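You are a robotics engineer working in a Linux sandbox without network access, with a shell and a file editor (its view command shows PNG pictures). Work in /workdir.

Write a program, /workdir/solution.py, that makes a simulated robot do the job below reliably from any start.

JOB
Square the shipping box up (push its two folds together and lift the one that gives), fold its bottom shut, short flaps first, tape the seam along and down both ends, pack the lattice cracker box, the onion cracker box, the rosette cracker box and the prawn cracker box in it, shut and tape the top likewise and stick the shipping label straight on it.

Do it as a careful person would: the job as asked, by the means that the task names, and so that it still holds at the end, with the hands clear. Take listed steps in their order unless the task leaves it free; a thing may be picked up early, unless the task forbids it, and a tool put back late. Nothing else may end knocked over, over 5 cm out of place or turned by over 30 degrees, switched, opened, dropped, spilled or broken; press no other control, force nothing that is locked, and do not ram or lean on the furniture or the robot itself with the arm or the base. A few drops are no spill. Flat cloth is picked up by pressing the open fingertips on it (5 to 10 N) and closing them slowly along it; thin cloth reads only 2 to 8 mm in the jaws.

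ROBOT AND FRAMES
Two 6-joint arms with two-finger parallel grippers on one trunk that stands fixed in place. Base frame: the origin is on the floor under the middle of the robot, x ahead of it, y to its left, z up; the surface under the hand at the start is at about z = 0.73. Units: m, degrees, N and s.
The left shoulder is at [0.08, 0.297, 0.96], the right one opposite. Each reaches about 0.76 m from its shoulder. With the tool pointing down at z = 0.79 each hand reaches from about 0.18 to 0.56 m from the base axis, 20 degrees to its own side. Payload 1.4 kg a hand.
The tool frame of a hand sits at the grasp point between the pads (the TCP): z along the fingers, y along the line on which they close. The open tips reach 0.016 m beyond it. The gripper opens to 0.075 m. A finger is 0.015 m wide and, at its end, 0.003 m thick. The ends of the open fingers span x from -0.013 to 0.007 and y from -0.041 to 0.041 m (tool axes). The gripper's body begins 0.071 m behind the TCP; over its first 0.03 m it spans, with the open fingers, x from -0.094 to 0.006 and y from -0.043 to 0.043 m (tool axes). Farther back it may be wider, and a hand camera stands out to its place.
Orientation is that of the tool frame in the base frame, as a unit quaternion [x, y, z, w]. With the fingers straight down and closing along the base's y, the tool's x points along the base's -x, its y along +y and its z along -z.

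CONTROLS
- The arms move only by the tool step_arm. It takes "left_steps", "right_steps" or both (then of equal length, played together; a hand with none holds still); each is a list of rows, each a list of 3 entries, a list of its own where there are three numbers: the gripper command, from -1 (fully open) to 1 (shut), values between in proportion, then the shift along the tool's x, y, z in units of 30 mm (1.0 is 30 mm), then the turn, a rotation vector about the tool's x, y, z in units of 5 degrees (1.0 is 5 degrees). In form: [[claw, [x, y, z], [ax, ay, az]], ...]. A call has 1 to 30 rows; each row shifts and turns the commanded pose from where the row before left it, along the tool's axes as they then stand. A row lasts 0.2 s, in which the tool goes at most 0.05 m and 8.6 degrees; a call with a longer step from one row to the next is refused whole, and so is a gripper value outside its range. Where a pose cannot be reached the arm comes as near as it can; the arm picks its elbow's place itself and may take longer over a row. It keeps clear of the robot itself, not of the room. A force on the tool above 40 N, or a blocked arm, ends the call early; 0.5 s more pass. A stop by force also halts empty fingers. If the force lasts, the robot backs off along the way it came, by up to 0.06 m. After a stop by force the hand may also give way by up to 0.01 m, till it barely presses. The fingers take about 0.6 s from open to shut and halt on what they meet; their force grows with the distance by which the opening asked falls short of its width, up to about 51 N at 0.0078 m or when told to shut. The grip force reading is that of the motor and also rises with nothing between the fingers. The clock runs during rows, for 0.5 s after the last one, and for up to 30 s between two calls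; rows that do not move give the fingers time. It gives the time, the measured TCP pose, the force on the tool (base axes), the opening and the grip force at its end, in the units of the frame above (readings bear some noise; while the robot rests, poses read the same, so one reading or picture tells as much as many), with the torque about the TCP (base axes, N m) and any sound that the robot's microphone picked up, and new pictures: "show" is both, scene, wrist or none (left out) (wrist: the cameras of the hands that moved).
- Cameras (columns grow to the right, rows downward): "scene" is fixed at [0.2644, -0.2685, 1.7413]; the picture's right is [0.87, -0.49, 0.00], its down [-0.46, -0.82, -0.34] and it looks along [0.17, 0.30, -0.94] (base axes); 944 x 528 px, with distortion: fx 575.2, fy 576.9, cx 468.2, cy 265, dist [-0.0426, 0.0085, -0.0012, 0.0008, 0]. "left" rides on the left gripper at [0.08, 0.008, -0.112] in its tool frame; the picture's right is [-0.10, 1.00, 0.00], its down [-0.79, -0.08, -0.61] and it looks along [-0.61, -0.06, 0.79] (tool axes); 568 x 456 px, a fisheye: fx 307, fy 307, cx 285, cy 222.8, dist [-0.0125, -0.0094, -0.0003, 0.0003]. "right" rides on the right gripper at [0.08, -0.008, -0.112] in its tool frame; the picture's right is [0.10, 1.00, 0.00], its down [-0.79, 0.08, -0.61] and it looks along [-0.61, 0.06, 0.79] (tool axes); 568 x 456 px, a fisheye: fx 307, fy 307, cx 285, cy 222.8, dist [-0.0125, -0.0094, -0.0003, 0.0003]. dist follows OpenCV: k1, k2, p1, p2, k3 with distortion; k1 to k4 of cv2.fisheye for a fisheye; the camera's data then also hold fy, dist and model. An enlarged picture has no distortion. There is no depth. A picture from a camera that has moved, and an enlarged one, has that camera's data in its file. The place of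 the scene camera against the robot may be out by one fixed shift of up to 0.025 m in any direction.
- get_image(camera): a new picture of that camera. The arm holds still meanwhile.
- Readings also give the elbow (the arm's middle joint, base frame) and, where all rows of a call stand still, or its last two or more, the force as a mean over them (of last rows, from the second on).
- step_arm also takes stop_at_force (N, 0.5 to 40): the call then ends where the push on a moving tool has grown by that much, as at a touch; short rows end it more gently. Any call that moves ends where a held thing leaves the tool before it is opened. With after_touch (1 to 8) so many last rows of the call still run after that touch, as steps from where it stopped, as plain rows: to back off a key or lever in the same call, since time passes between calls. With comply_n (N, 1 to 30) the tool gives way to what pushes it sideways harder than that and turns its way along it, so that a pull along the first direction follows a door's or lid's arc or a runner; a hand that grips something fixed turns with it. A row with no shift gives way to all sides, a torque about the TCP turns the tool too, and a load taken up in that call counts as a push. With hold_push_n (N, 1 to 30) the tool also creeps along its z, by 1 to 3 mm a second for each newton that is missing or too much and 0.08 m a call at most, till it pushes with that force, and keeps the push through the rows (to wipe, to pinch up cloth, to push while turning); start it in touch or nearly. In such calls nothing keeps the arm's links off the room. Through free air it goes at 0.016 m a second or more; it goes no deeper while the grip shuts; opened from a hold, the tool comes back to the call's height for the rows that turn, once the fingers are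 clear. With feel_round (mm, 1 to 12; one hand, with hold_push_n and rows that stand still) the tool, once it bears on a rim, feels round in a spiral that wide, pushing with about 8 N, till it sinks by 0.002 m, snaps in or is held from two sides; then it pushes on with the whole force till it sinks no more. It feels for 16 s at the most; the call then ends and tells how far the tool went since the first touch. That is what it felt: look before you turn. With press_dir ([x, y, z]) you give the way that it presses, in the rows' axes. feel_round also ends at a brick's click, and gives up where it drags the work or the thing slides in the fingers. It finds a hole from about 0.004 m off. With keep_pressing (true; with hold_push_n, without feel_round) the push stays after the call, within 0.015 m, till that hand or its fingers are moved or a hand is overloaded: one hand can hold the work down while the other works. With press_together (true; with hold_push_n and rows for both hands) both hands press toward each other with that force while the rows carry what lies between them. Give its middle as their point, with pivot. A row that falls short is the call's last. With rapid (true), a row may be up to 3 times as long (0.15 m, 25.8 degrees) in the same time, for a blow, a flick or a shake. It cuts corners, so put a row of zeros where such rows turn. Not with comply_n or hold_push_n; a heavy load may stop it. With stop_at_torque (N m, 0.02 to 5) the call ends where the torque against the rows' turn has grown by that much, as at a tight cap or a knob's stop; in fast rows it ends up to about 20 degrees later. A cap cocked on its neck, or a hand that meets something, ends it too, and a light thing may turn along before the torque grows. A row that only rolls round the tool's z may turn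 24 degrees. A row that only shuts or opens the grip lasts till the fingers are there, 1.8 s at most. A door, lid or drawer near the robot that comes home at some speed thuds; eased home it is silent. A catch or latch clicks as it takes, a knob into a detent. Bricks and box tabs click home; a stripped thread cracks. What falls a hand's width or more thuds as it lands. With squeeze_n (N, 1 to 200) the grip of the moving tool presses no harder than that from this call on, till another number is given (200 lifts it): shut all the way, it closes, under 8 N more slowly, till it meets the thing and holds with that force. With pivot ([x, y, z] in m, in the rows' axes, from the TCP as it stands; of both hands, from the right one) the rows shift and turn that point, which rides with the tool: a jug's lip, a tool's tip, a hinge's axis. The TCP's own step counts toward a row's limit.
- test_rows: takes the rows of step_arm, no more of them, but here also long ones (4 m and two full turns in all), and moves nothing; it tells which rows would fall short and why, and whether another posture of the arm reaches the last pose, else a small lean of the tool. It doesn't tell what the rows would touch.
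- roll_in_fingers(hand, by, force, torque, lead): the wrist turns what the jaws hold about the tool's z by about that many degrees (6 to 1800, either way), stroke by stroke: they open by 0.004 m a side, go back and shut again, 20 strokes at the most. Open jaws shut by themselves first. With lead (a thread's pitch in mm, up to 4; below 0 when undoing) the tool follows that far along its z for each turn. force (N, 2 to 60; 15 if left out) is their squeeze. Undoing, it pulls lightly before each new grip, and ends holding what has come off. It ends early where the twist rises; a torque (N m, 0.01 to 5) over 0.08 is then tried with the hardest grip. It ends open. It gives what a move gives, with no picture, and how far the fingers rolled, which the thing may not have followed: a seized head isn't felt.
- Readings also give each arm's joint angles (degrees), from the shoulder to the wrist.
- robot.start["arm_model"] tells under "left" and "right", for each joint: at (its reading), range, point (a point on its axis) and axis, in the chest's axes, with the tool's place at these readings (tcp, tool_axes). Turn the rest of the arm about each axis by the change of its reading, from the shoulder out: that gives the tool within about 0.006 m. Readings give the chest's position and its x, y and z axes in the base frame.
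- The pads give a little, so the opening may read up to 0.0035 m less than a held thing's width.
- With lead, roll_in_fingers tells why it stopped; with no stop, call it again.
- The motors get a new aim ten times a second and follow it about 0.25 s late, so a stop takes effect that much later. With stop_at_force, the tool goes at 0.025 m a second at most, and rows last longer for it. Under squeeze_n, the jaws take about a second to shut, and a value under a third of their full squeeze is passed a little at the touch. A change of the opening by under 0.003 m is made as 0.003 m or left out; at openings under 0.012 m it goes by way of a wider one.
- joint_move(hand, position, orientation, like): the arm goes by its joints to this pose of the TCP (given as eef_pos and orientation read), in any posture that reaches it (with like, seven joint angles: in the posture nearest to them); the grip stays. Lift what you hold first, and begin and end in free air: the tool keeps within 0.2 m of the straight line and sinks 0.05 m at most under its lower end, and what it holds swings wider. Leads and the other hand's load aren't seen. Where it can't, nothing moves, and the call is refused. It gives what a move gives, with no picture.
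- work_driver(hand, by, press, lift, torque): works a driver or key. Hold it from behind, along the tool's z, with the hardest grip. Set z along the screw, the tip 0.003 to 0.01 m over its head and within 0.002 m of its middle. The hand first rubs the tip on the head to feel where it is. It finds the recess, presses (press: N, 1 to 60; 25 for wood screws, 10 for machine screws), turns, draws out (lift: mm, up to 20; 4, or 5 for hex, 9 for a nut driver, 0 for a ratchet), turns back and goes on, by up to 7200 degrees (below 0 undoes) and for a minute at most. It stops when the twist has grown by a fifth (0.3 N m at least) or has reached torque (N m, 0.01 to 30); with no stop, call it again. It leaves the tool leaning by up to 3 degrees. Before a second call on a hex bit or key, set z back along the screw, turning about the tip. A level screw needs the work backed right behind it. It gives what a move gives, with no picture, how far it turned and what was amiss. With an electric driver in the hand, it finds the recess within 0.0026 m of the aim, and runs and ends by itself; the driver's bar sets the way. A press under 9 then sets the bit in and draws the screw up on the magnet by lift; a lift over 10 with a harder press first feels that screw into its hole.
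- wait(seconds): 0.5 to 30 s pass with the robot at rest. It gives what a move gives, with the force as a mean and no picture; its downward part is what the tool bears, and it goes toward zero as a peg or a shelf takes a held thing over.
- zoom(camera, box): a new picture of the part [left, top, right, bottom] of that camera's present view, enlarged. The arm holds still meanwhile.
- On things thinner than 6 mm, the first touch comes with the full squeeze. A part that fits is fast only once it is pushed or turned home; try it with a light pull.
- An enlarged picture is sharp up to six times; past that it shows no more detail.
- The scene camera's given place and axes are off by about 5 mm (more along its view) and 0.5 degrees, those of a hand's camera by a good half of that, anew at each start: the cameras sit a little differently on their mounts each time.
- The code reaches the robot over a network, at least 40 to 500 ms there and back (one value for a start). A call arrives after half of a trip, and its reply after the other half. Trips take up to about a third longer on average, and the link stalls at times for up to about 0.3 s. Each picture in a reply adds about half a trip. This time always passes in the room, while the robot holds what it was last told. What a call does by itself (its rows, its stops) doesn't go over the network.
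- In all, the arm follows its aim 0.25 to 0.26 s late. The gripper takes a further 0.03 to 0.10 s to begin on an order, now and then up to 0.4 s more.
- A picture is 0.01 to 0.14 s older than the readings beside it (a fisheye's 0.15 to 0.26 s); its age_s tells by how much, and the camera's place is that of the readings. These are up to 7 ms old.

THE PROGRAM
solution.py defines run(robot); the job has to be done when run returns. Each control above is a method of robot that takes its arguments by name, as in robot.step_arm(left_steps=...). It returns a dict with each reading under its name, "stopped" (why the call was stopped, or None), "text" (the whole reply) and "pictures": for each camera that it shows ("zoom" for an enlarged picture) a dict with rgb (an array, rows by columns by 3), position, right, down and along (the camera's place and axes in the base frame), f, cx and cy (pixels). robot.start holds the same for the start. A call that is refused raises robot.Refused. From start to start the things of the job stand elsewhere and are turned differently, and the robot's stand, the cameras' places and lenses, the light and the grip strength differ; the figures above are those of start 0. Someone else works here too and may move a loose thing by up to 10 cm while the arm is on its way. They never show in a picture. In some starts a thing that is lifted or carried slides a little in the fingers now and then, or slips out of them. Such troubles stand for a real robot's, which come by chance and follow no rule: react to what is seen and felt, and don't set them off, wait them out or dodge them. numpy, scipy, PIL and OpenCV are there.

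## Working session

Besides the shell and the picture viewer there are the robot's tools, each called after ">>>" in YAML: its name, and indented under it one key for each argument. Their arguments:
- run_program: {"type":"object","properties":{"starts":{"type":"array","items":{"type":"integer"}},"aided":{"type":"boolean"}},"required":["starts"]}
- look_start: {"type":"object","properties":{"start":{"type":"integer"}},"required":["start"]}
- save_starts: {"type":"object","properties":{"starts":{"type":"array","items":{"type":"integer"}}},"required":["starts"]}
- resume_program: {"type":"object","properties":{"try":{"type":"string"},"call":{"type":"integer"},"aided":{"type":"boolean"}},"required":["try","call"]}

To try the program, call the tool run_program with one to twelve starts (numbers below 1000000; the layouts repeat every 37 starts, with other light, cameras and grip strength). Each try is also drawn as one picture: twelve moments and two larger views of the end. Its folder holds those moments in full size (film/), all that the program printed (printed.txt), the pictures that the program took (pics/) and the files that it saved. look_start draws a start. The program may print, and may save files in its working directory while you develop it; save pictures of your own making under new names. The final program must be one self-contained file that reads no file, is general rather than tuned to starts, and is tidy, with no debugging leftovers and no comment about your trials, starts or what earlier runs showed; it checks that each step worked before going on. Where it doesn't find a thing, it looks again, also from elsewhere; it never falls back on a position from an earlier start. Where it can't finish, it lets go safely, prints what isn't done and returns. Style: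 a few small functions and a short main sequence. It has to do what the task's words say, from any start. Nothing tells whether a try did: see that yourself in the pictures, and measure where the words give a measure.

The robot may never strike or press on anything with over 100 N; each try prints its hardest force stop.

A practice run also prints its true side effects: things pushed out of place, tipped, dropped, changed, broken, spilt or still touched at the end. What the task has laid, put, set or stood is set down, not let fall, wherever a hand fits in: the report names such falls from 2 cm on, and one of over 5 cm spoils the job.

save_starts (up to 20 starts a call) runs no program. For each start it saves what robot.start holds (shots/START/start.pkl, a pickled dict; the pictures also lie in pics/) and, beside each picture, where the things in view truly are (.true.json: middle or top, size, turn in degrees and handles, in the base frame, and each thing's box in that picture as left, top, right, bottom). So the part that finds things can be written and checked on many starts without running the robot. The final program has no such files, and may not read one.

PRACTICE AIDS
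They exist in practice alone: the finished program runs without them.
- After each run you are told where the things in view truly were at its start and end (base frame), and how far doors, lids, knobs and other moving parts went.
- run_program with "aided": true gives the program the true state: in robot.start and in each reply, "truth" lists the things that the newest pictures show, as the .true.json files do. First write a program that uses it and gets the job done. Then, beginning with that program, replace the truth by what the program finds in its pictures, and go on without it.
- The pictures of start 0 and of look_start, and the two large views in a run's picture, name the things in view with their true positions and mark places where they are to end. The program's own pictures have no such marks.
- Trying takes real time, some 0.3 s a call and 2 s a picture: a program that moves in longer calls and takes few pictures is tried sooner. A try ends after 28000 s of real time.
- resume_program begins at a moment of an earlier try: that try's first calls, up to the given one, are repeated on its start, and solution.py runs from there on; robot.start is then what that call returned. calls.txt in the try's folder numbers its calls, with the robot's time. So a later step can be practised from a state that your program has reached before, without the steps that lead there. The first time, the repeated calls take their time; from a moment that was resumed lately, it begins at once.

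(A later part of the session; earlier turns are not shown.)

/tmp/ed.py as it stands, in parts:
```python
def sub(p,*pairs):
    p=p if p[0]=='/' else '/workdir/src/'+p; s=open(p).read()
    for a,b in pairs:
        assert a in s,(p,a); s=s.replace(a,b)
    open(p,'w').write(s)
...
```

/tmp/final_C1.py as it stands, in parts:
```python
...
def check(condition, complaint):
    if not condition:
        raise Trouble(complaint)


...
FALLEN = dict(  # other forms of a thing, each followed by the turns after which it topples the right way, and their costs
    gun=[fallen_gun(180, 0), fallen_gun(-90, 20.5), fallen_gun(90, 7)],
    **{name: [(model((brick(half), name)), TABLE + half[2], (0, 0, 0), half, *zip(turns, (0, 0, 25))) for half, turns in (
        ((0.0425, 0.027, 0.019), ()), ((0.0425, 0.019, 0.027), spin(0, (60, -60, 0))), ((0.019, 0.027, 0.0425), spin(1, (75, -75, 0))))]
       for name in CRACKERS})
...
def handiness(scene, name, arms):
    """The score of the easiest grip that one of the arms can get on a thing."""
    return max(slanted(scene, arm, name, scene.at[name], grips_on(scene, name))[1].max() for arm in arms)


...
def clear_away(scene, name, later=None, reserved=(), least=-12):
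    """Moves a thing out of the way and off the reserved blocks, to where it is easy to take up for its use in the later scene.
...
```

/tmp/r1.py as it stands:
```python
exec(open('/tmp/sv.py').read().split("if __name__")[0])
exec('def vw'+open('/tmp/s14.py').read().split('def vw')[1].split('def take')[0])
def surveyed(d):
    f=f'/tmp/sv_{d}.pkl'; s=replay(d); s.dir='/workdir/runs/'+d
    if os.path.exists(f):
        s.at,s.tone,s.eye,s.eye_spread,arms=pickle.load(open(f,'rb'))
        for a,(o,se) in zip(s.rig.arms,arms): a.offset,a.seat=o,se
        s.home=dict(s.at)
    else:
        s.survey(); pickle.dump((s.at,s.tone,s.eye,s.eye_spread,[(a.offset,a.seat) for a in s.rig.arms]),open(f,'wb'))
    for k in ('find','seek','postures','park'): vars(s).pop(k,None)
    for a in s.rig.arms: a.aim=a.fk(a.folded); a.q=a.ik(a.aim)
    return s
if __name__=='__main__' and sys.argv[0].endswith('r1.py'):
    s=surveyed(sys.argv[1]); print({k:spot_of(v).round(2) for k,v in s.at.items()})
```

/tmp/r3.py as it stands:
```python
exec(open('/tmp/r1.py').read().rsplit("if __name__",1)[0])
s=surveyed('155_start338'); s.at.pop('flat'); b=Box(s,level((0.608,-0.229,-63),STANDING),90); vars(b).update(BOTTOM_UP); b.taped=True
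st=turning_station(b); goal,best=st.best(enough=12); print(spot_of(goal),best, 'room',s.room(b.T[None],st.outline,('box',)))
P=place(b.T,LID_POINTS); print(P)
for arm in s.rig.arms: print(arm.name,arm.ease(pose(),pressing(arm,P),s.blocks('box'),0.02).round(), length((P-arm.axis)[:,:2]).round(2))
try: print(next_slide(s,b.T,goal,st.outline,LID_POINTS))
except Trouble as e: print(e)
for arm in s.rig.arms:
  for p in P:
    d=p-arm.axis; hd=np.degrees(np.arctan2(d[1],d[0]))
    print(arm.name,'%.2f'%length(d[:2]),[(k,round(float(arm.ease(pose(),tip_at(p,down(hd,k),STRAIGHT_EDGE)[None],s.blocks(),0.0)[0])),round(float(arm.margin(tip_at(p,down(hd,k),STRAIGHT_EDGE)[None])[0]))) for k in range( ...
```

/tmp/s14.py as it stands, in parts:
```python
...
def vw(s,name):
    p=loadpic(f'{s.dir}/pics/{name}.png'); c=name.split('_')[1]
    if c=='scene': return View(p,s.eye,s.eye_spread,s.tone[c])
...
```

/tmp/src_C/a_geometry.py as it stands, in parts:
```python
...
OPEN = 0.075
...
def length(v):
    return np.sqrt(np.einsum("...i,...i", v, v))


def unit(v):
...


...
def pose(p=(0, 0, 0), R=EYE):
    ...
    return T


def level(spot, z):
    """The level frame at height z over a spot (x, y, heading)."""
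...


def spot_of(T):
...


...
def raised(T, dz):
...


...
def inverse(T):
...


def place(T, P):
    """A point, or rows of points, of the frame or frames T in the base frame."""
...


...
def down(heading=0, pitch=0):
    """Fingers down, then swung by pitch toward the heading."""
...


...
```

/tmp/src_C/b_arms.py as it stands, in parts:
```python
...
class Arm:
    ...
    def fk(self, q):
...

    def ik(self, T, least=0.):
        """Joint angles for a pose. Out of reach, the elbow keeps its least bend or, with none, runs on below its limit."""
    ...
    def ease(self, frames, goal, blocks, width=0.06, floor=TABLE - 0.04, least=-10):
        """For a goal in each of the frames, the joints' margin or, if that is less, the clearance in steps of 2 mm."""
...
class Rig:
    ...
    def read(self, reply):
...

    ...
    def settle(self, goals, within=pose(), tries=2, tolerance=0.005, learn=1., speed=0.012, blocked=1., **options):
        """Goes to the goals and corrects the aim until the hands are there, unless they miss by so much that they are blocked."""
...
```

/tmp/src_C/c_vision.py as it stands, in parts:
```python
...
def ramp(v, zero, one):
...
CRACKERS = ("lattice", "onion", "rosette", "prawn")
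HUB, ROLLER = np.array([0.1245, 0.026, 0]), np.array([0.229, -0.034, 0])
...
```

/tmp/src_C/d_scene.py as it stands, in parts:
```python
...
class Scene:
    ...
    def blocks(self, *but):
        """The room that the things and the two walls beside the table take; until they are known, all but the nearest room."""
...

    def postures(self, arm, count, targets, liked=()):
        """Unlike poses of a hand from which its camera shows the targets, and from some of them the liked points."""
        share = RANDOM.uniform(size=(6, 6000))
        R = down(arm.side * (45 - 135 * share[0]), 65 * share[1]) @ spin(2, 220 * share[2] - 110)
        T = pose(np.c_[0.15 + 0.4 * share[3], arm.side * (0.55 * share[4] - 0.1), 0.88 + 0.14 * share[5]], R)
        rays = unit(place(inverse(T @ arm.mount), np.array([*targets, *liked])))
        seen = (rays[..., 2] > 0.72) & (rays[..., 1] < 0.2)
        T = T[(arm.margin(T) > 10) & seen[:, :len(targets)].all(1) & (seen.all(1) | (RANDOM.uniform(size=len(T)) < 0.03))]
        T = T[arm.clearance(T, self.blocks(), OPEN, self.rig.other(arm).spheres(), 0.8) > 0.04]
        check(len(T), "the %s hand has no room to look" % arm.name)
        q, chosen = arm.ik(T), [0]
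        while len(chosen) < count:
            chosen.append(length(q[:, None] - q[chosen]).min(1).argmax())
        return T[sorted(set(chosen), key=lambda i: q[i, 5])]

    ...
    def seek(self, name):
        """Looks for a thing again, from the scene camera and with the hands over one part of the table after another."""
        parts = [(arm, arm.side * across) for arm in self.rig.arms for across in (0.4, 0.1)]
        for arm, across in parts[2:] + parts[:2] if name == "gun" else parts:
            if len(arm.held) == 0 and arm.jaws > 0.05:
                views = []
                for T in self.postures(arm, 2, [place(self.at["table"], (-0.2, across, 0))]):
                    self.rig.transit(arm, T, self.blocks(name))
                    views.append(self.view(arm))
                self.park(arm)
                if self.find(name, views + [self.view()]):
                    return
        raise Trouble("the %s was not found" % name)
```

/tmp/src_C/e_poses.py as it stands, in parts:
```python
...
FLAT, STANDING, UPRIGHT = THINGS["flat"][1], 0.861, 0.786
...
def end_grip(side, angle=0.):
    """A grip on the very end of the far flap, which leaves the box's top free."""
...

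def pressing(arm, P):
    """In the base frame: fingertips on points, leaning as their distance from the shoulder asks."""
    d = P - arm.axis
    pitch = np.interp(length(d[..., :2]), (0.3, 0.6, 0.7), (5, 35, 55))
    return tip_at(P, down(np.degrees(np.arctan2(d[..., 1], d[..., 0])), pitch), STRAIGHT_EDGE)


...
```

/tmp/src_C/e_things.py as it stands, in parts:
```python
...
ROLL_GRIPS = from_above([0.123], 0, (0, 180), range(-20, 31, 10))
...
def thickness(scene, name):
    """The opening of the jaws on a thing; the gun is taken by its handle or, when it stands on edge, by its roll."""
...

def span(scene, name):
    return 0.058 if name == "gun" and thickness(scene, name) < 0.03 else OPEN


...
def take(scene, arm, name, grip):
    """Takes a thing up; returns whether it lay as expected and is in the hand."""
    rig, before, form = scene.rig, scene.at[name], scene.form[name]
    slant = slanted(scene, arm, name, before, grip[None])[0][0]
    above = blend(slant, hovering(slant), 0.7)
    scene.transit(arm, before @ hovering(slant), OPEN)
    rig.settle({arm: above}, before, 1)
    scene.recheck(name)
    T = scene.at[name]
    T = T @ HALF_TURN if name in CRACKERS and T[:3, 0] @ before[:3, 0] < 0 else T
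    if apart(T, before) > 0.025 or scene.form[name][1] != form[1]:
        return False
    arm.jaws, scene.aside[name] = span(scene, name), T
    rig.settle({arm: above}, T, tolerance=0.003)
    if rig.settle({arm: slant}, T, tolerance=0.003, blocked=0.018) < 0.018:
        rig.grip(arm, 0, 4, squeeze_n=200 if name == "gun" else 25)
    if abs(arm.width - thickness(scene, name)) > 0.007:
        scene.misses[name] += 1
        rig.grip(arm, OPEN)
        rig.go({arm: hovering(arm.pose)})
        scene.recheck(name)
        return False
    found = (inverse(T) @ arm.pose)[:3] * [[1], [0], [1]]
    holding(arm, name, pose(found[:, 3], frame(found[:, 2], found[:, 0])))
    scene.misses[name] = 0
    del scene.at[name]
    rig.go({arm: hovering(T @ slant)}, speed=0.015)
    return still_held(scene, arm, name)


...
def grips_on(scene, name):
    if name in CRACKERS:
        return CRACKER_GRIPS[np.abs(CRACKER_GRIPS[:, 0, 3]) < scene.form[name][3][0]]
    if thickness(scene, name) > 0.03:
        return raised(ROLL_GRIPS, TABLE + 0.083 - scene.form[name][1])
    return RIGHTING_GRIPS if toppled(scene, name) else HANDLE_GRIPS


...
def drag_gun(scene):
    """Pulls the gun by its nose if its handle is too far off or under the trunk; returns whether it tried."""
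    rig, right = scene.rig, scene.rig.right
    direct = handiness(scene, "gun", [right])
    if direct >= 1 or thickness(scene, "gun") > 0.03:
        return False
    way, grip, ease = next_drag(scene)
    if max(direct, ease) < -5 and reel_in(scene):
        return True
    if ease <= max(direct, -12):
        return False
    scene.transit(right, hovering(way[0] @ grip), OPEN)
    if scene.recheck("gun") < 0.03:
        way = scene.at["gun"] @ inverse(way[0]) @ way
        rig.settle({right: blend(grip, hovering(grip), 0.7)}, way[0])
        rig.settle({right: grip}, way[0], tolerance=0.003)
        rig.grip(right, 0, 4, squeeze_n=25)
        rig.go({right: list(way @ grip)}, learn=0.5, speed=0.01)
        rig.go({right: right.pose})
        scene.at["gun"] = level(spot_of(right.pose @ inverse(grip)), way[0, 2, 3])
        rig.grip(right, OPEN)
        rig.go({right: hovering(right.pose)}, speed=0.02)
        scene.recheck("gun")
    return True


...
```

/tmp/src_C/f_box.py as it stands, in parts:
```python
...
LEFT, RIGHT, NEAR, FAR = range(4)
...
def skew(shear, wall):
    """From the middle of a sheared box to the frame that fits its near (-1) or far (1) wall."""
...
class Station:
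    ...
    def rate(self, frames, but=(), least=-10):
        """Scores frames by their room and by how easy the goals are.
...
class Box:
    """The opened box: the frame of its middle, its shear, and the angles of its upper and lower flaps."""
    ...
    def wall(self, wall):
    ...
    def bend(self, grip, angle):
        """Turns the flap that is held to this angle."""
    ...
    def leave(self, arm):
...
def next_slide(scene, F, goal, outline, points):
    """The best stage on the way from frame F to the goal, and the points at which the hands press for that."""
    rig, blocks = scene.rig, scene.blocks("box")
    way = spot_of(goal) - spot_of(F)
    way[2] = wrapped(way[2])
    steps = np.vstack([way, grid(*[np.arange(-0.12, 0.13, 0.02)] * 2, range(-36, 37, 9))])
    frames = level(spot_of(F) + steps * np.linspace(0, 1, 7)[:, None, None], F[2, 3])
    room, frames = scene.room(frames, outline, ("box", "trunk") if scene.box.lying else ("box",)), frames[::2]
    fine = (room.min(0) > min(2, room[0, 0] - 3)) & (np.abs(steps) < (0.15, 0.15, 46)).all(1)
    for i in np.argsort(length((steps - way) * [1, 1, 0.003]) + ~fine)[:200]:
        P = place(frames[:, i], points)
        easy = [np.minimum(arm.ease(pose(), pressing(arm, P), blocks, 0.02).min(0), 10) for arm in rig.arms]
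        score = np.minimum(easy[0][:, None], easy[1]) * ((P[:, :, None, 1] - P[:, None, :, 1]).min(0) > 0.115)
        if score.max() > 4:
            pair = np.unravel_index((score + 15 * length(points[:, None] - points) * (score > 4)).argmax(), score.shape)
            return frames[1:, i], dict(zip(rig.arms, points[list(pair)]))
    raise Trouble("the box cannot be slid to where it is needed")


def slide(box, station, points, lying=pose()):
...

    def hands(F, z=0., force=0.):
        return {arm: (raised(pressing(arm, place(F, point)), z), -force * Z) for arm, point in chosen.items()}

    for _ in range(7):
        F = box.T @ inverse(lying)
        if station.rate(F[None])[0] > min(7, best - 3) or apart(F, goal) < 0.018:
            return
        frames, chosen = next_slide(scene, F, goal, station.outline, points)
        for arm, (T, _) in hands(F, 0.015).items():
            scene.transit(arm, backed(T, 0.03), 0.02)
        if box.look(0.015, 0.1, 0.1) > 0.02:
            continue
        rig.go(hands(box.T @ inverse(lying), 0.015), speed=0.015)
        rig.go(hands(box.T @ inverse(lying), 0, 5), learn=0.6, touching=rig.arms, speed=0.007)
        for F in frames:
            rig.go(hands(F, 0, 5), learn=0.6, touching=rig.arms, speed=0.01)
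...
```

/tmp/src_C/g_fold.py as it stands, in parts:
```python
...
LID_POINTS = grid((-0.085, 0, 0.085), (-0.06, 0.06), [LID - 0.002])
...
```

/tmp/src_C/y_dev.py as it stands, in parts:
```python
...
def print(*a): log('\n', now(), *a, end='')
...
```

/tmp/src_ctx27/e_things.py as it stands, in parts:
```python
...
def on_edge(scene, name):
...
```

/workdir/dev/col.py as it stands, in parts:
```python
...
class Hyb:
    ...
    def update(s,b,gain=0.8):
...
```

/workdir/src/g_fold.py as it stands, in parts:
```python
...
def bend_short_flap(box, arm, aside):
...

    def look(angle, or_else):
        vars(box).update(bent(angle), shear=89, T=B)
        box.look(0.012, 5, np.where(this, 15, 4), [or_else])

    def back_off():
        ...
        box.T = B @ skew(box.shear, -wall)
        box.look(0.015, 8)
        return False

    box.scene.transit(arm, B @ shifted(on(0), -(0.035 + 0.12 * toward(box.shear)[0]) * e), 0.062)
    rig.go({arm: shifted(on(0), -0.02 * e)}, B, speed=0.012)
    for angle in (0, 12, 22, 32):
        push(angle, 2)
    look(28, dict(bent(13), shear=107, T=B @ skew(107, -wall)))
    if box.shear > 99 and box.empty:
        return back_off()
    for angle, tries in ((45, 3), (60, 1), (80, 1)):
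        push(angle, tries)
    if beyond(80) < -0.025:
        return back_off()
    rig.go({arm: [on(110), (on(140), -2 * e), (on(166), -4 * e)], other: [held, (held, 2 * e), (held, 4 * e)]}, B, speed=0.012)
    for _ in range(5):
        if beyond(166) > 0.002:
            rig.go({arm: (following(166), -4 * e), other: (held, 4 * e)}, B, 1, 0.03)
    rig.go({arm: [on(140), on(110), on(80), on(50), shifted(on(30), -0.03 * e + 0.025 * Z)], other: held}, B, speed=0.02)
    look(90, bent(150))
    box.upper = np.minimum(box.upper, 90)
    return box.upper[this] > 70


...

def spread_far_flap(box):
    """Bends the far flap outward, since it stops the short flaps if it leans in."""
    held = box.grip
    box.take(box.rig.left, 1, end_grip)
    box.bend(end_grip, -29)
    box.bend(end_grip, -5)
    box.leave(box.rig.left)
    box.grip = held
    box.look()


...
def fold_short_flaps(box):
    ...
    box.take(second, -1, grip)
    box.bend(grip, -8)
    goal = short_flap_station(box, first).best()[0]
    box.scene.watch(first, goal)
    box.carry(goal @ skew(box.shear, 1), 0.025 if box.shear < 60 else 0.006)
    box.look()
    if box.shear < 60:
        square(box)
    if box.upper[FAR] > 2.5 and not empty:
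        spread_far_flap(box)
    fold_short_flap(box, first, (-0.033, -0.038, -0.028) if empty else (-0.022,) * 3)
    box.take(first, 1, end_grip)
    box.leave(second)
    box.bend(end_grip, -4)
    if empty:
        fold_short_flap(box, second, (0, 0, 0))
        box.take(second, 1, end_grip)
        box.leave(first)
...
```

View /workdir/pics/a.png

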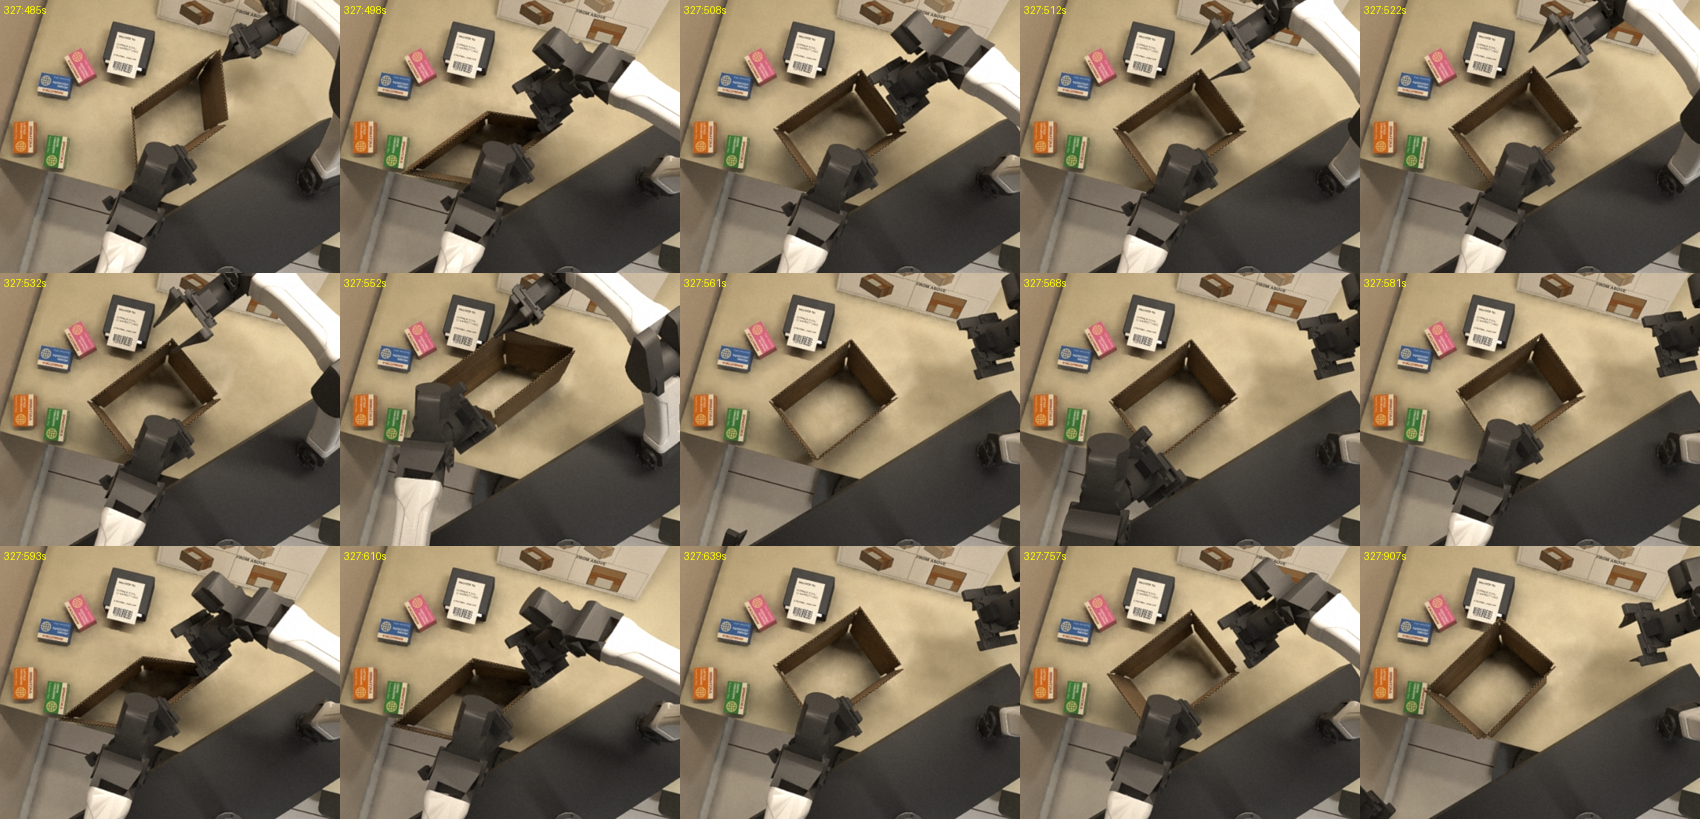

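```bash
cd /workdir; cat > /tmp/f4.py <<'E'
exec(open('/tmp/ed.py').read())
sub('d_scene.py',
('def postures(self, arm, count, targets, liked=()):','def postures(self, arm, count, targets, liked=(), outward=45):'),
('R = down(arm.side * (45 - 135 * share[0]), 65 * share[1])','R = down(arm.side * (outward - (outward + 90) * share[0]), 65 * share[1])'),
('''        """Looks for a thing again, from the scene camera and with the hands over one part of the table after another."""
        parts = [(arm, arm.side * across) for arm in self.rig.arms for across in (0.4, 0.1)]
        for arm, across in parts[2:] + parts[:2] if name == "gun" else parts:
            if len(arm.held) == 0 and arm.jaws > 0.05:
                views = []
                for T in self.postures(arm, 2, [place(self.at["table"], (-0.2, across, 0))]):
''','''        """Looks for a thing again, from the scene camera and with the hands over one part of the table after another."""
        arms = self.rig.arms[::-1] if name == "gun" else self.rig.arms
        parts = [(arm, place(self.at["table"], (x, arm.side * y, 0))) for arm in arms for x, y in ((-0.2, 0.4), (-0.2, 0.1), (0.1, 0.45))]
        if name == "gun" and name in self.aside:
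            parts.insert(0, (arms[0], place(self.aside[name], HUB)))
        for arm, target in parts:
            if len(arm.held) == 0 and arm.jaws > 0.05:
                views = []
                for T in self.postures(arm, 2, [target, target + 0.06 * Z], outward=100):
'''))
sub('e_things.py',
('''def span(scene, name):
    return 0.058 if name == "gun" and thickness(scene, name) < 0.03 else OPEN
''','''def on_edge(scene, name):
    return name == "gun" and thickness(scene, name) > 0.03


def span(scene, name):
    return 0.058 if name == "gun" and not on_edge(scene, name) else OPEN
'''),
('''    rig.settle({arm: above}, before, 1)
''','''    rig.settle({arm: raised(above, 0.07 * on_edge(scene, name))}, before, 1)
'''),
('''    if thickness(scene, name) > 0.03:
        return raised(ROLL_GRIPS''','''    if on_edge(scene, name):
        return raised(ROLL_GRIPS'''),
('if direct >= 1 or thickness(scene, "gun") > 0.03:','if direct >= 1 or on_edge(scene, "gun"):'))
sub('e_poses.py',
('''def pressing(arm, P):
    """In the base frame: fingertips on points, leaning as their distance from the shoulder asks."""''',
'''def pressing(arm, P, stretch=0):
    """In the base frame: fingertips on points, leaning as their distance from the shoulder asks, and far ones by stretch more."""'''),
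('''(0.3, 0.6, 0.7), (5, 35, 55))
''','''(0.3, 0.6, 0.7), (5, 35, 55)) + stretch * ramp(length(d[..., :2]), 0.52, 0.62)
'''))
sub('f_box.py',
('''and the points at which the hands press for that."""''','''the points at which the hands press for that, and their stretch."""'''),
('''    for i in np.argsort(length((steps - way) * [1, 1, 0.003]) + ~fine)[:200]:''','''    for stretch, i in itertools.product((0, 15), np.argsort(length((steps - way) * [1, 1, 0.003]) + ~fine)[:200]):'''),
('pressing(arm, P), blocks, 0.02)','pressing(arm, P, stretch), blocks, 0.02)'),
('dict(zip(rig.arms, points[list(pair)]))','dict(zip(rig.arms, points[list(pair)])), stretch'),
('pressing(arm, place(F, point)), z)','pressing(arm, place(F, point), stretch), z)'),
('frames, chosen = next_slide','frames, chosen, stretch = next_slide'))
sub('g_fold.py',
('''    def look(angle, or_else):
        vars(box).update(bent(angle), shear=89, T=B)
        box.look(0.012, 5, np.where(this, 15, 4), [or_else])
''','''    def jammed(shear):
        return dict(bent(13), shear=shear, T=B @ skew(shear, -wall))

    def look(angle, or_else, unlikely):
        vars(box).update(bent(angle), shear=89, T=B)
        box.look(0.012, 5, np.where(this, 15, 4), [or_else], [unlikely] * int(box.empty))
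'''),
('look(28, dict(bent(13), shear=107, T=B @ skew(107, -wall)))','look(28, jammed(107), jammed(128))'),
('look(90, bent(150))','look(90, bent(150), jammed(92))'),
('''def spread_far_flap(box):''','''def spread_far_flap(box, arm):'''),
('''    box.take(box.rig.left, 1, end_grip)
    box.bend(end_grip, -29)
    box.bend(end_grip, -5)
    box.leave(box.rig.left)
''','''    box.take(arm, 1, end_grip)
    box.bend(end_grip, -29)
    box.bend(end_grip, -5)
    box.leave(arm)
'''),
('''    if box.upper[FAR] > 2.5 and not empty:
        spread_far_flap(box)''','''    elif box.upper[FAR] > 2.5:
        spread_far_flap(box, first)'''))
E
python3 /tmp/f4.py; dev/build.sh; python3 -c "import solution"; grep -n "pressing(" src/[a-x]*.py | wc -l
cat > /tmp/r4.py <<'E'
exec(open('/tmp/r1.py').read().rsplit("if __name__",1)[0])
s=surveyed('155_start327'); s.at.pop('flat'); [s.at.pop(c) for c in CRACKERS]
def at(n):
    names=[f[:-4] for f in sorted(os.listdir(s.dir+'/pics')) if f.endswith('.png') and n<=int(f.split('_')[0])<=n+2]
    vs=[vw(s,f) for f in names]; s.views=lambda t:vs
b=Box(s,level((0.38,-0.02,-85),STANDING),68)
def show(n): print(n,spot_of(b.T),'%.0f'%b.shear,b.upper.round())
at(485); b.look(0.03,8,5,searches=(40,)); show(485); B=b.wall(-1); up=b.upper.copy(); this=np.arange(4)==RIGHT
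bent=lambda a:dict(upper=np.where(this,a,up)); jam=lambda sh:dict(bent(13),shear=sh,T=B@skew(sh,1))
for n,a,o,u in ((498,28,jam(107),jam(128)),(508,90,bent(150),jam(92))):
    at(n); vars(b).update(bent(a),shear=89,T=B)
    try: b.look(0.012,5,np.where(this,15,4),[o],[u]); show(n)
    except Trouble as e: print(n,e)
for n in (561,581,639):
    at(n); vars(b).update(upper=np.zeros(4),shear=90); b.look(0.03,8,5,searches=(40,)); show(n)
r=s.rig.right
print([(a,round(float(r.ease(b.wall(1),end_grip(-1,a)[None],s.blocks('box'))[0]))) for a in (5,-5,-17,-29)])
print([(a,round(float(r.ease(level((0.45,-0.08,-85),STANDING),end_grip(-1,a)[None],[(pose((5,5,5)),np.ones(3))])[0]))) for a in (5,-5,-17,-29)])
E
cat > /tmp/r5.py <<'E'
exec(open('/tmp/r1.py').read().rsplit("if __name__",1)[0])
for d in ('332','338','327','339'):
  s=surveyed('155_start'+d); s.at.pop('flat'); b=Box(s,level((0.45,-0.05,-30),UPRIGHT),90)
  for a in s.rig.arms: a.aim=a.fk(a.folded); a.q=a.ik(a.aim)
  print(d,end=': ')
  for arm in s.rig.arms:
    tg=[place(s.at["table"],(x,arm.side*y,0)) for x,y in ((-0.2,0.4),(-0.2,0.1),(0.1,0.45))]+[np.array([0.21,-0.815,0.78]),place(s.at['gun'],HUB),np.array([0.72,-0.5,0.76])]*(arm.side<0)
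    for t in tg:
        try:
            T=s.postures(arm,2,[t,t+0.06*Z],outward=100); r=unit(place(inverse(T@arm.mount),t)); print(arm.name[0],r[:,:2].round(1).tolist(),end='; ')
        except Trouble as e: print('NONE',arm.name,t.round(2),end='; ')
  print()
E
sed -i '/^for arm in s.rig.arms:$/,$d' /tmp/r3.py
cat >> /tmp/r3.py <<'E'
for k in range(4):
    if st.rate(b.T[None])[0]>min(7,best-3): print('there'); break
    fr,ch,stretch=next_slide(s,b.T,goal,st.outline,LID_POINTS); print(spot_of(fr[-1]),list(ch.values()),stretch,[round(float(a.ease(pose(),raised(pressing(a,place(b.T,p),stretch),0.01)[None],s.blocks(),0.02)[0])) for a,p in ch.items()]); b.T=fr[-1]
E
for k in 3 4 5; do timeout 200 python3 /tmp/r$k.py > /tmp/r$k.txt 2>&1 & done; wait; tail -n 12 /tmp/r[345].txt
```

```text
3
==> /tmp/r3.txt <==
       [[ 0.777,  0.629,  0.   ,  0.555],
        [-0.629,  0.777,  0.   , -0.149],
        [ 0.   ,  0.   ,  1.   ,  0.861],
        [ 0.   ,  0.   ,  0.   ,  1.   ]],

       [[ 0.891,  0.454,  0.   ,  0.528],
        [-0.454,  0.891,  0.   , -0.109],
        [ 0.   ,  0.   ,  1.   ,  0.861],
        [ 0.   ,  0.   ,  0.   ,  1.   ]]]), {<__main__.Arm object at 0x7f6e853ed940>: array([-0.085,  0.06 ,  0.053]), <__main__.Arm object at 0x7f6e84f50910>: array([ 0.085, -0.06 ,  0.053])}, 15)
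[  0.528  -0.109 -27.   ] [array([-0.085,  0.06 ,  0.053]), array([ 0.085, -0.06 ,  0.053])] 15 [6, 6]
[ 0.524 -0.076 -3.   ] [array([-0.085,  0.06 ,  0.053]), array([ 0.085, -0.06 ,  0.053])] 0 [6, 6]
there

==> /tmp/r4.txt <==
485 [  0.348  -0.087 -86.451] 61 [-3. -3. -5.  5.]
498 [  0.331   0.014 -85.138] 134 [-5. 15. -6. 10.]
508 [  0.344  -0.042 -87.397] 92 [-6.  5. -5.  7.]
Traceback (most recent call last):
  File "/tmp/r4.py", line 15, in <module>
    at(n); vars(b).update(upper=np.zeros(4),shear=90); b.look(0.03,8,5,searches=(40,)); show(n)
                                                       ~~~~~~^^^^^^^^^^^^^^^^^^^^^^^^^
  File "<string>", line 1672, in look
Trouble: the box is not where it should be

==> /tmp/r5.txt <==
332: l [[-0.1, 0.1], [0.1, -0.6]]; l [[-0.6, -0.2], [0.3, -0.4]]; l [[-0.4, -0.3], [-0.2, -0.2]]; r [[0.6, 0.0], [-0.6, -0.0]]; r [[0.7, -0.1], [-0.6, -0.3]]; r [[-0.5, -0.3], [-0.6, 0.1]]; r [[-0.6, 0.0], [0.3, -0.0]]; r [[-0.4, -0.5], [-0.2, -0.2]]; r [[-0.2, -0.2], [-0.1, -0.6]]; 
338: l [[-0.3, -0.2], [-0.1, -0.5]]; l [[-0.2, -0.2], [0.2, -0.3]]; l [[0.4, -0.4], [-0.4, -0.2]]; r [[0.0, -0.6], [-0.2, -0.0]]; r [[0.2, -0.3], [-0.4, -0.6]]; r [[-0.3, -0.6], [-0.3, -0.0]]; r [[-0.6, -0.0], [-0.1, -0.0]]; r [[-0.3, -0.6], [-0.5, -0.4]]; r [[-0.3, 0.0], [-0.2, -0.3]]; 
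327: l [[-0.1, -0.6], [-0.1, -0.5]]; l [[-0.5, -0.4], [-0.0, -0.5]]; l [[0.4, -0.4], [-0.2, 0.1]]; r [[-0.6, -0.2], [-0.6, 0.1]]; r [[0.5, -0.1], [-0.4, -0.4]]; r [[-0.6, -0.2], [-0.4, -0.1]]; r [[-0.5, -0.0], [-0.6, -0.1]]; r [[-0.1, -0.6], [-0.7, -0.1]]; r [[-0.4, -0.4], [0.1, -0.2]]; 
339: l [[-0.4, -0.3], [0.0, -0.6]]; l [[-0.4, 0.1], [0.3, -0.5]]; l [[-0.3, -0.1], [0.1, -0.4]]; r [[-0.6, -0.3], [-0.5, 0.0]]; r [[0.3, -0.5], [-0.5, -0.3]]; r [[-0.2, 0.1], [0.0, -0.1]]; r [[-0.6, -0.1], [-0.3, 0.0]]; r [[-0.4, -0.1], [-0.5, -0.3]]; r [[-0.4, -0.4], [0.1, -0.1]]; 
```

```bash
cd /workdir; cat > /tmp/f5.py <<'E'
exec(open('/tmp/ed.py').read())
sub('d_scene.py',
('liked=(), outward=45):','liked=(), outward=45, lowest=0.2):'),
('(rays[..., 1] < 0.2)','(rays[..., 1] < lowest)'),
('''        check(len(T), "the %s hand has no room to look" % arm.name)
''','''        if len(T) < 2:
            return T
'''),
('self.postures(arm, 2, [target, target + 0.06 * Z], outward=100)','self.postures(arm, 2, [target], outward=100, lowest=-0.2)'))
E
python3 /tmp/f5.py; dev/build.sh; python3 -c "import solution"; sed -i 's/\[t,t+0.06\*Z\],outward=100/[t],outward=100,lowest=-0.2/; s/print(arm.name\[0\],r\[:,:2\].round(1).tolist(),end/print(arm.name[0],length((T@arm.mount)[:,:3,3]-t).round(2).tolist(),end/' /tmp/r5.py; sed -i 's/^for n in (561,581,639):/for n in ():/' /tmp/r4.py
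cat > /tmp/r6.py <<'E'
exec(open('/tmp/r1.py').read().rsplit("if __name__",1)[0])
s=surveyed('155_start332'); s.at.pop('flat'); [s.at.pop(c) for c in CRACKERS]; b=Box(s,level((0.44,-0.03,-15),UPRIGHT),90); s.park=lambda a:0
exec('def take'+open('/tmp/s14.py').read().split('def take')[1].split('if __name__')[0])
s.form['gun']=f=FALLEN['gun'][2]; s.at['gun']=level((0.129,-0.85,28),f[1]); s.aside['gun']=s.at['gun']
print(on_edge(s,'gun'),handiness(s,'gun',[s.rig.right])); print(clear_away(s,'gun'))
E
for k in 4 5 6; do timeout 200 python3 /tmp/r$k.py > /tmp/r$k.txt 2>&1 & done; wait; tail -n 6 /tmp/r[456].txt; diff /tmp/final_C1.py solution.py | grep '^>' | head -70
```

```text
==> /tmp/r4.txt <==
485 [  0.348  -0.087 -86.451] 61 [-3. -3. -5.  5.]
498 [  0.331   0.014 -85.138] 134 [-5. 15. -6. 10.]
508 [  0.344  -0.042 -87.397] 92 [-6.  5. -5.  7.]
[(5, 17), (-5, 17), (-17, 5), (-29, -11)]
[(5, -18), (-5, -30), (-17, -41), (-29, -57)]

==> /tmp/r5.txt <==
332: l [0.49, 0.42]; l [0.54, 0.46]; l [0.93, 0.81]; r [0.44]; r [0.28, 0.45]; r [0.49, 0.61]; r [0.57, 0.69]; r [0.36, 0.45]; r [0.71, 0.6]; 
338: l [0.33, 0.4]; l [0.44, 0.47]; l [0.64, 0.47]; r [0.37, 0.58]; r [0.41, 0.38]; r [0.58, 0.89]; r [0.59, 0.72]; r [0.42, 0.75]; r [0.42, 0.74]; 
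327: l [0.36, 0.41]; l [0.58, 0.38]; l [0.67, 0.7]; r []; r [0.38, 0.38]; r [0.46, 0.56]; r [0.62, 0.65]; r [0.34, 0.38]; r [0.65, 0.55]; 
339: l [0.56, 0.34]; l [0.42, 0.4]; l [0.78, 0.8]; r [0.47]; r [0.34, 0.44]; r [0.58, 0.6]; r [0.51, 0.7]; r [0.39, 0.38]; r [0.61, 0.45]; 

==> /tmp/r6.txt <==
True 6.166666666666667
 TAKE right [0.123 0.    0.063] [-0.342  0.    -0.94 ] 6.2 cost 3.1 PUT [  0.     -0.6   -35.743] 0.778 tool z [-0.758 -0.405 -0.511] 8.0True
>     def postures(self, arm, count, targets, liked=(), outward=45, lowest=0.2):
>         R = down(arm.side * (outward - (outward + 90) * share[0]), 65 * share[1]) @ spin(2, 220 * share[2] - 110)
>         seen = (rays[..., 2] > 0.72) & (rays[..., 1] < lowest)
>         if len(T) < 2:
>             return T
>         arms = self.rig.arms[::-1] if name == "gun" else self.rig.arms
>         parts = [(arm, place(self.at["table"], (x, arm.side * y, 0))) for arm in arms for x, y in ((-0.2, 0.4), (-0.2, 0.1), (0.1, 0.45))]
>         if name == "gun" and name in self.aside:
>             parts.insert(0, (arms[0], place(self.aside[name], HUB)))
>         for arm, target in parts:
>                 for T in self.postures(arm, 2, [target], outward=100, lowest=-0.2):
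> def pressing(arm, P, stretch=0):
>     """In the base frame: fingertips on points, leaning as their distance from the shoulder asks, and far ones by stretch more."""
>     pitch = np.interp(length(d[..., :2]), (0.3, 0.6, 0.7), (5, 35, 55)) + stretch * ramp(length(d[..., :2]), 0.52, 0.62)
> def on_edge(scene, name):
>     return name == "gun" and thickness(scene, name) > 0.03
> 
> 
>     return 0.058 if name == "gun" and not on_edge(scene, name) else OPEN
>     rig.settle({arm: raised(above, 0.07 * on_edge(scene, name))}, before, 1)
>     if on_edge(scene, name):
>     if direct >= 1 or on_edge(scene, "gun"):
>     """The best stage on the way from frame F to the goal, the points at which the hands press for that, and their stretch."""
>     for stretch, i in itertools.product((0, 15), np.argsort(length((steps - way) * [1, 1, 0.003]) + ~fine)[:200]):
>         easy = [np.minimum(arm.ease(pose(), pressing(arm, P, stretch), blocks, 0.02).min(0), 10) for arm in rig.arms]
>             return frames[1:, i], dict(zip(rig.arms, points[list(pair)])), stretch
>         return {arm: (raised(pressing(arm, place(F, point), stretch), z), -force * Z) for arm, point in chosen.items()}
>         frames, chosen, stretch = next_slide(scene, F, goal, station.outline, points)
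>     def jammed(shear):
>         return dict(bent(13), shear=shear, T=B @ skew(shear, -wall))
> 
>     def look(angle, or_else, unlikely):
>         box.look(0.012, 5, np.where(this, 15, 4), [or_else], [unlikely] * int(box.empty))
>     look(28, jammed(107), jammed(128))
>     look(90, bent(150), jammed(92))
> def spread_far_flap(box, arm):
>     box.take(arm, 1, end_grip)
>     box.leave(arm)
>     elif box.upper[FAR] > 2.5:
>         spread_far_flap(box, first)
```

```bash
cd /workdir; cat /tmp/e1.py; python3 /tmp/e1.py 155
```

```text
import sys,glob,cv2,numpy as np,json
from PIL import Image
# e1.py RUN: crops of the box in the last film frame of each start
ims=[]
for d in sorted(glob.glob('/workdir/runs/%s_start*'%sys.argv[1])):
    fs=sorted(glob.glob(d+'/film/*.png'))
    if not fs: continue
    im=np.array(Image.open(fs[-1]).convert('RGB')); h,w=im.shape[:2]
    c=im[int(h*.2):int(h*.85),int(w*.32):int(w*.72)].copy(); c=cv2.resize(c,(380,345),interpolation=cv2.INTER_CUBIC)
    cv2.putText(c,d.split('start')[-1],(5,20),0,0.7,(255,255,0),2); ims.append(c)
cols=4; o=np.zeros((345*-(-len(ims)//cols),380*cols,3),np.uint8)
for k,i in enumerate(ims): o[k//cols*345:k//cols*345+345,k%cols*380:k%cols*380+380]=i
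Image.fromarray(o).save('/workdir/pics/a.png')
```

View /workdir/pics/a.png

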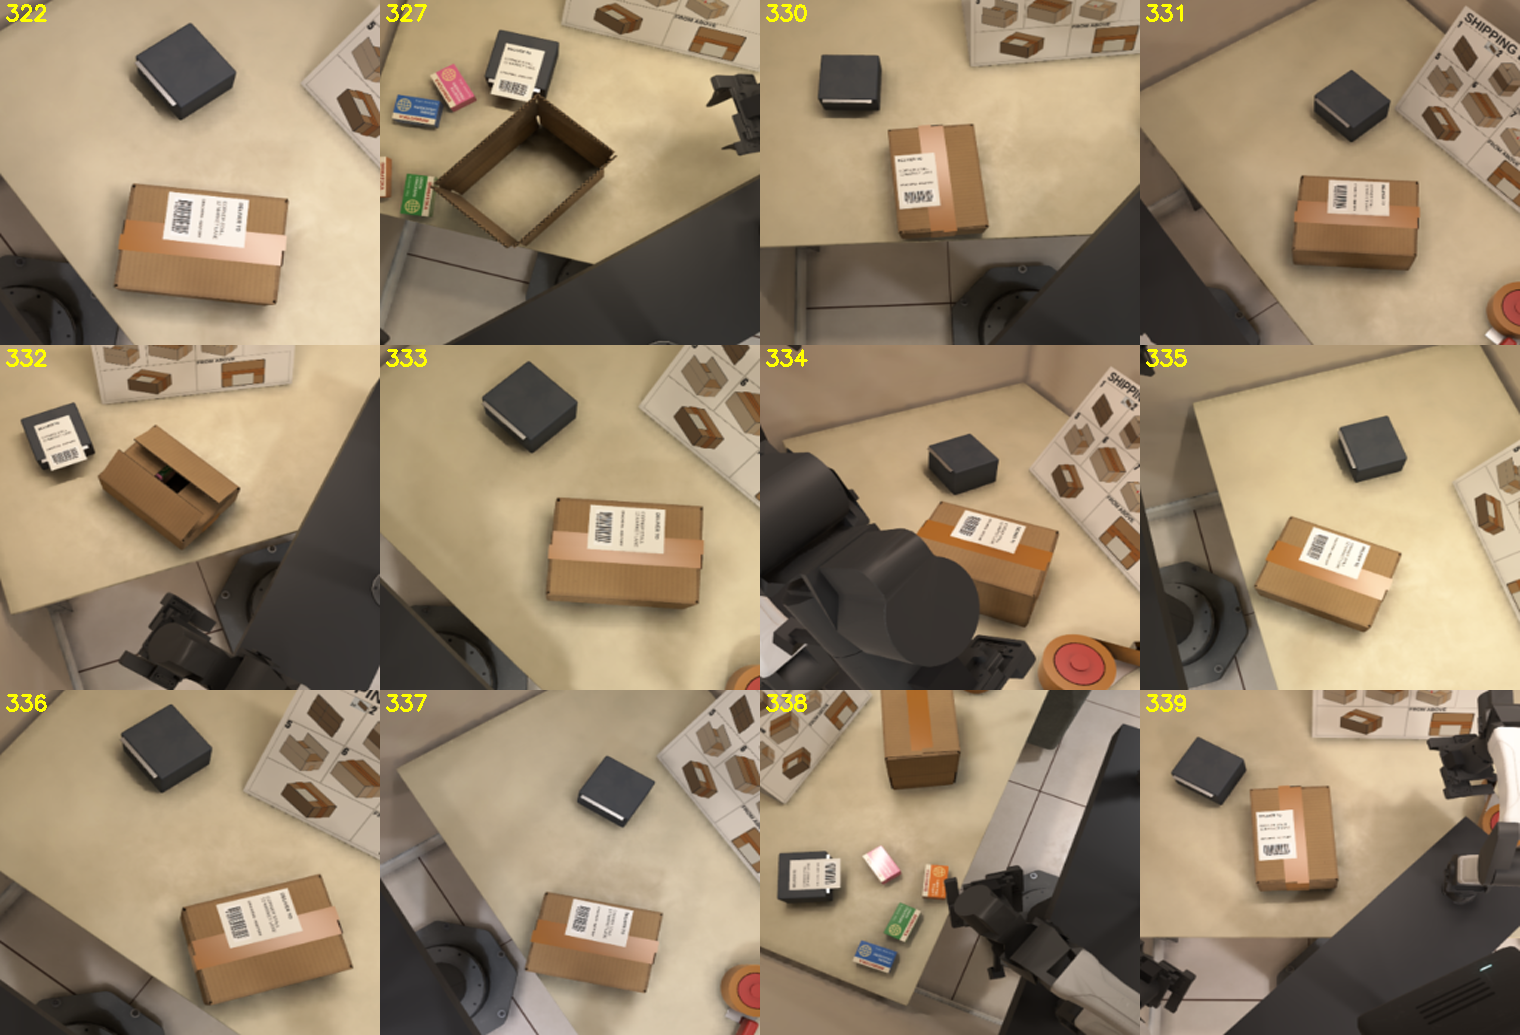

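```bash
cd /workdir && cp solution.py /tmp/final_D.py && rm -rf /tmp/src_D && cp -r src /tmp/src_D && grep -c '^def run' solution.py && wc -l solution.py
```

```text
1
2546 solution.py
```

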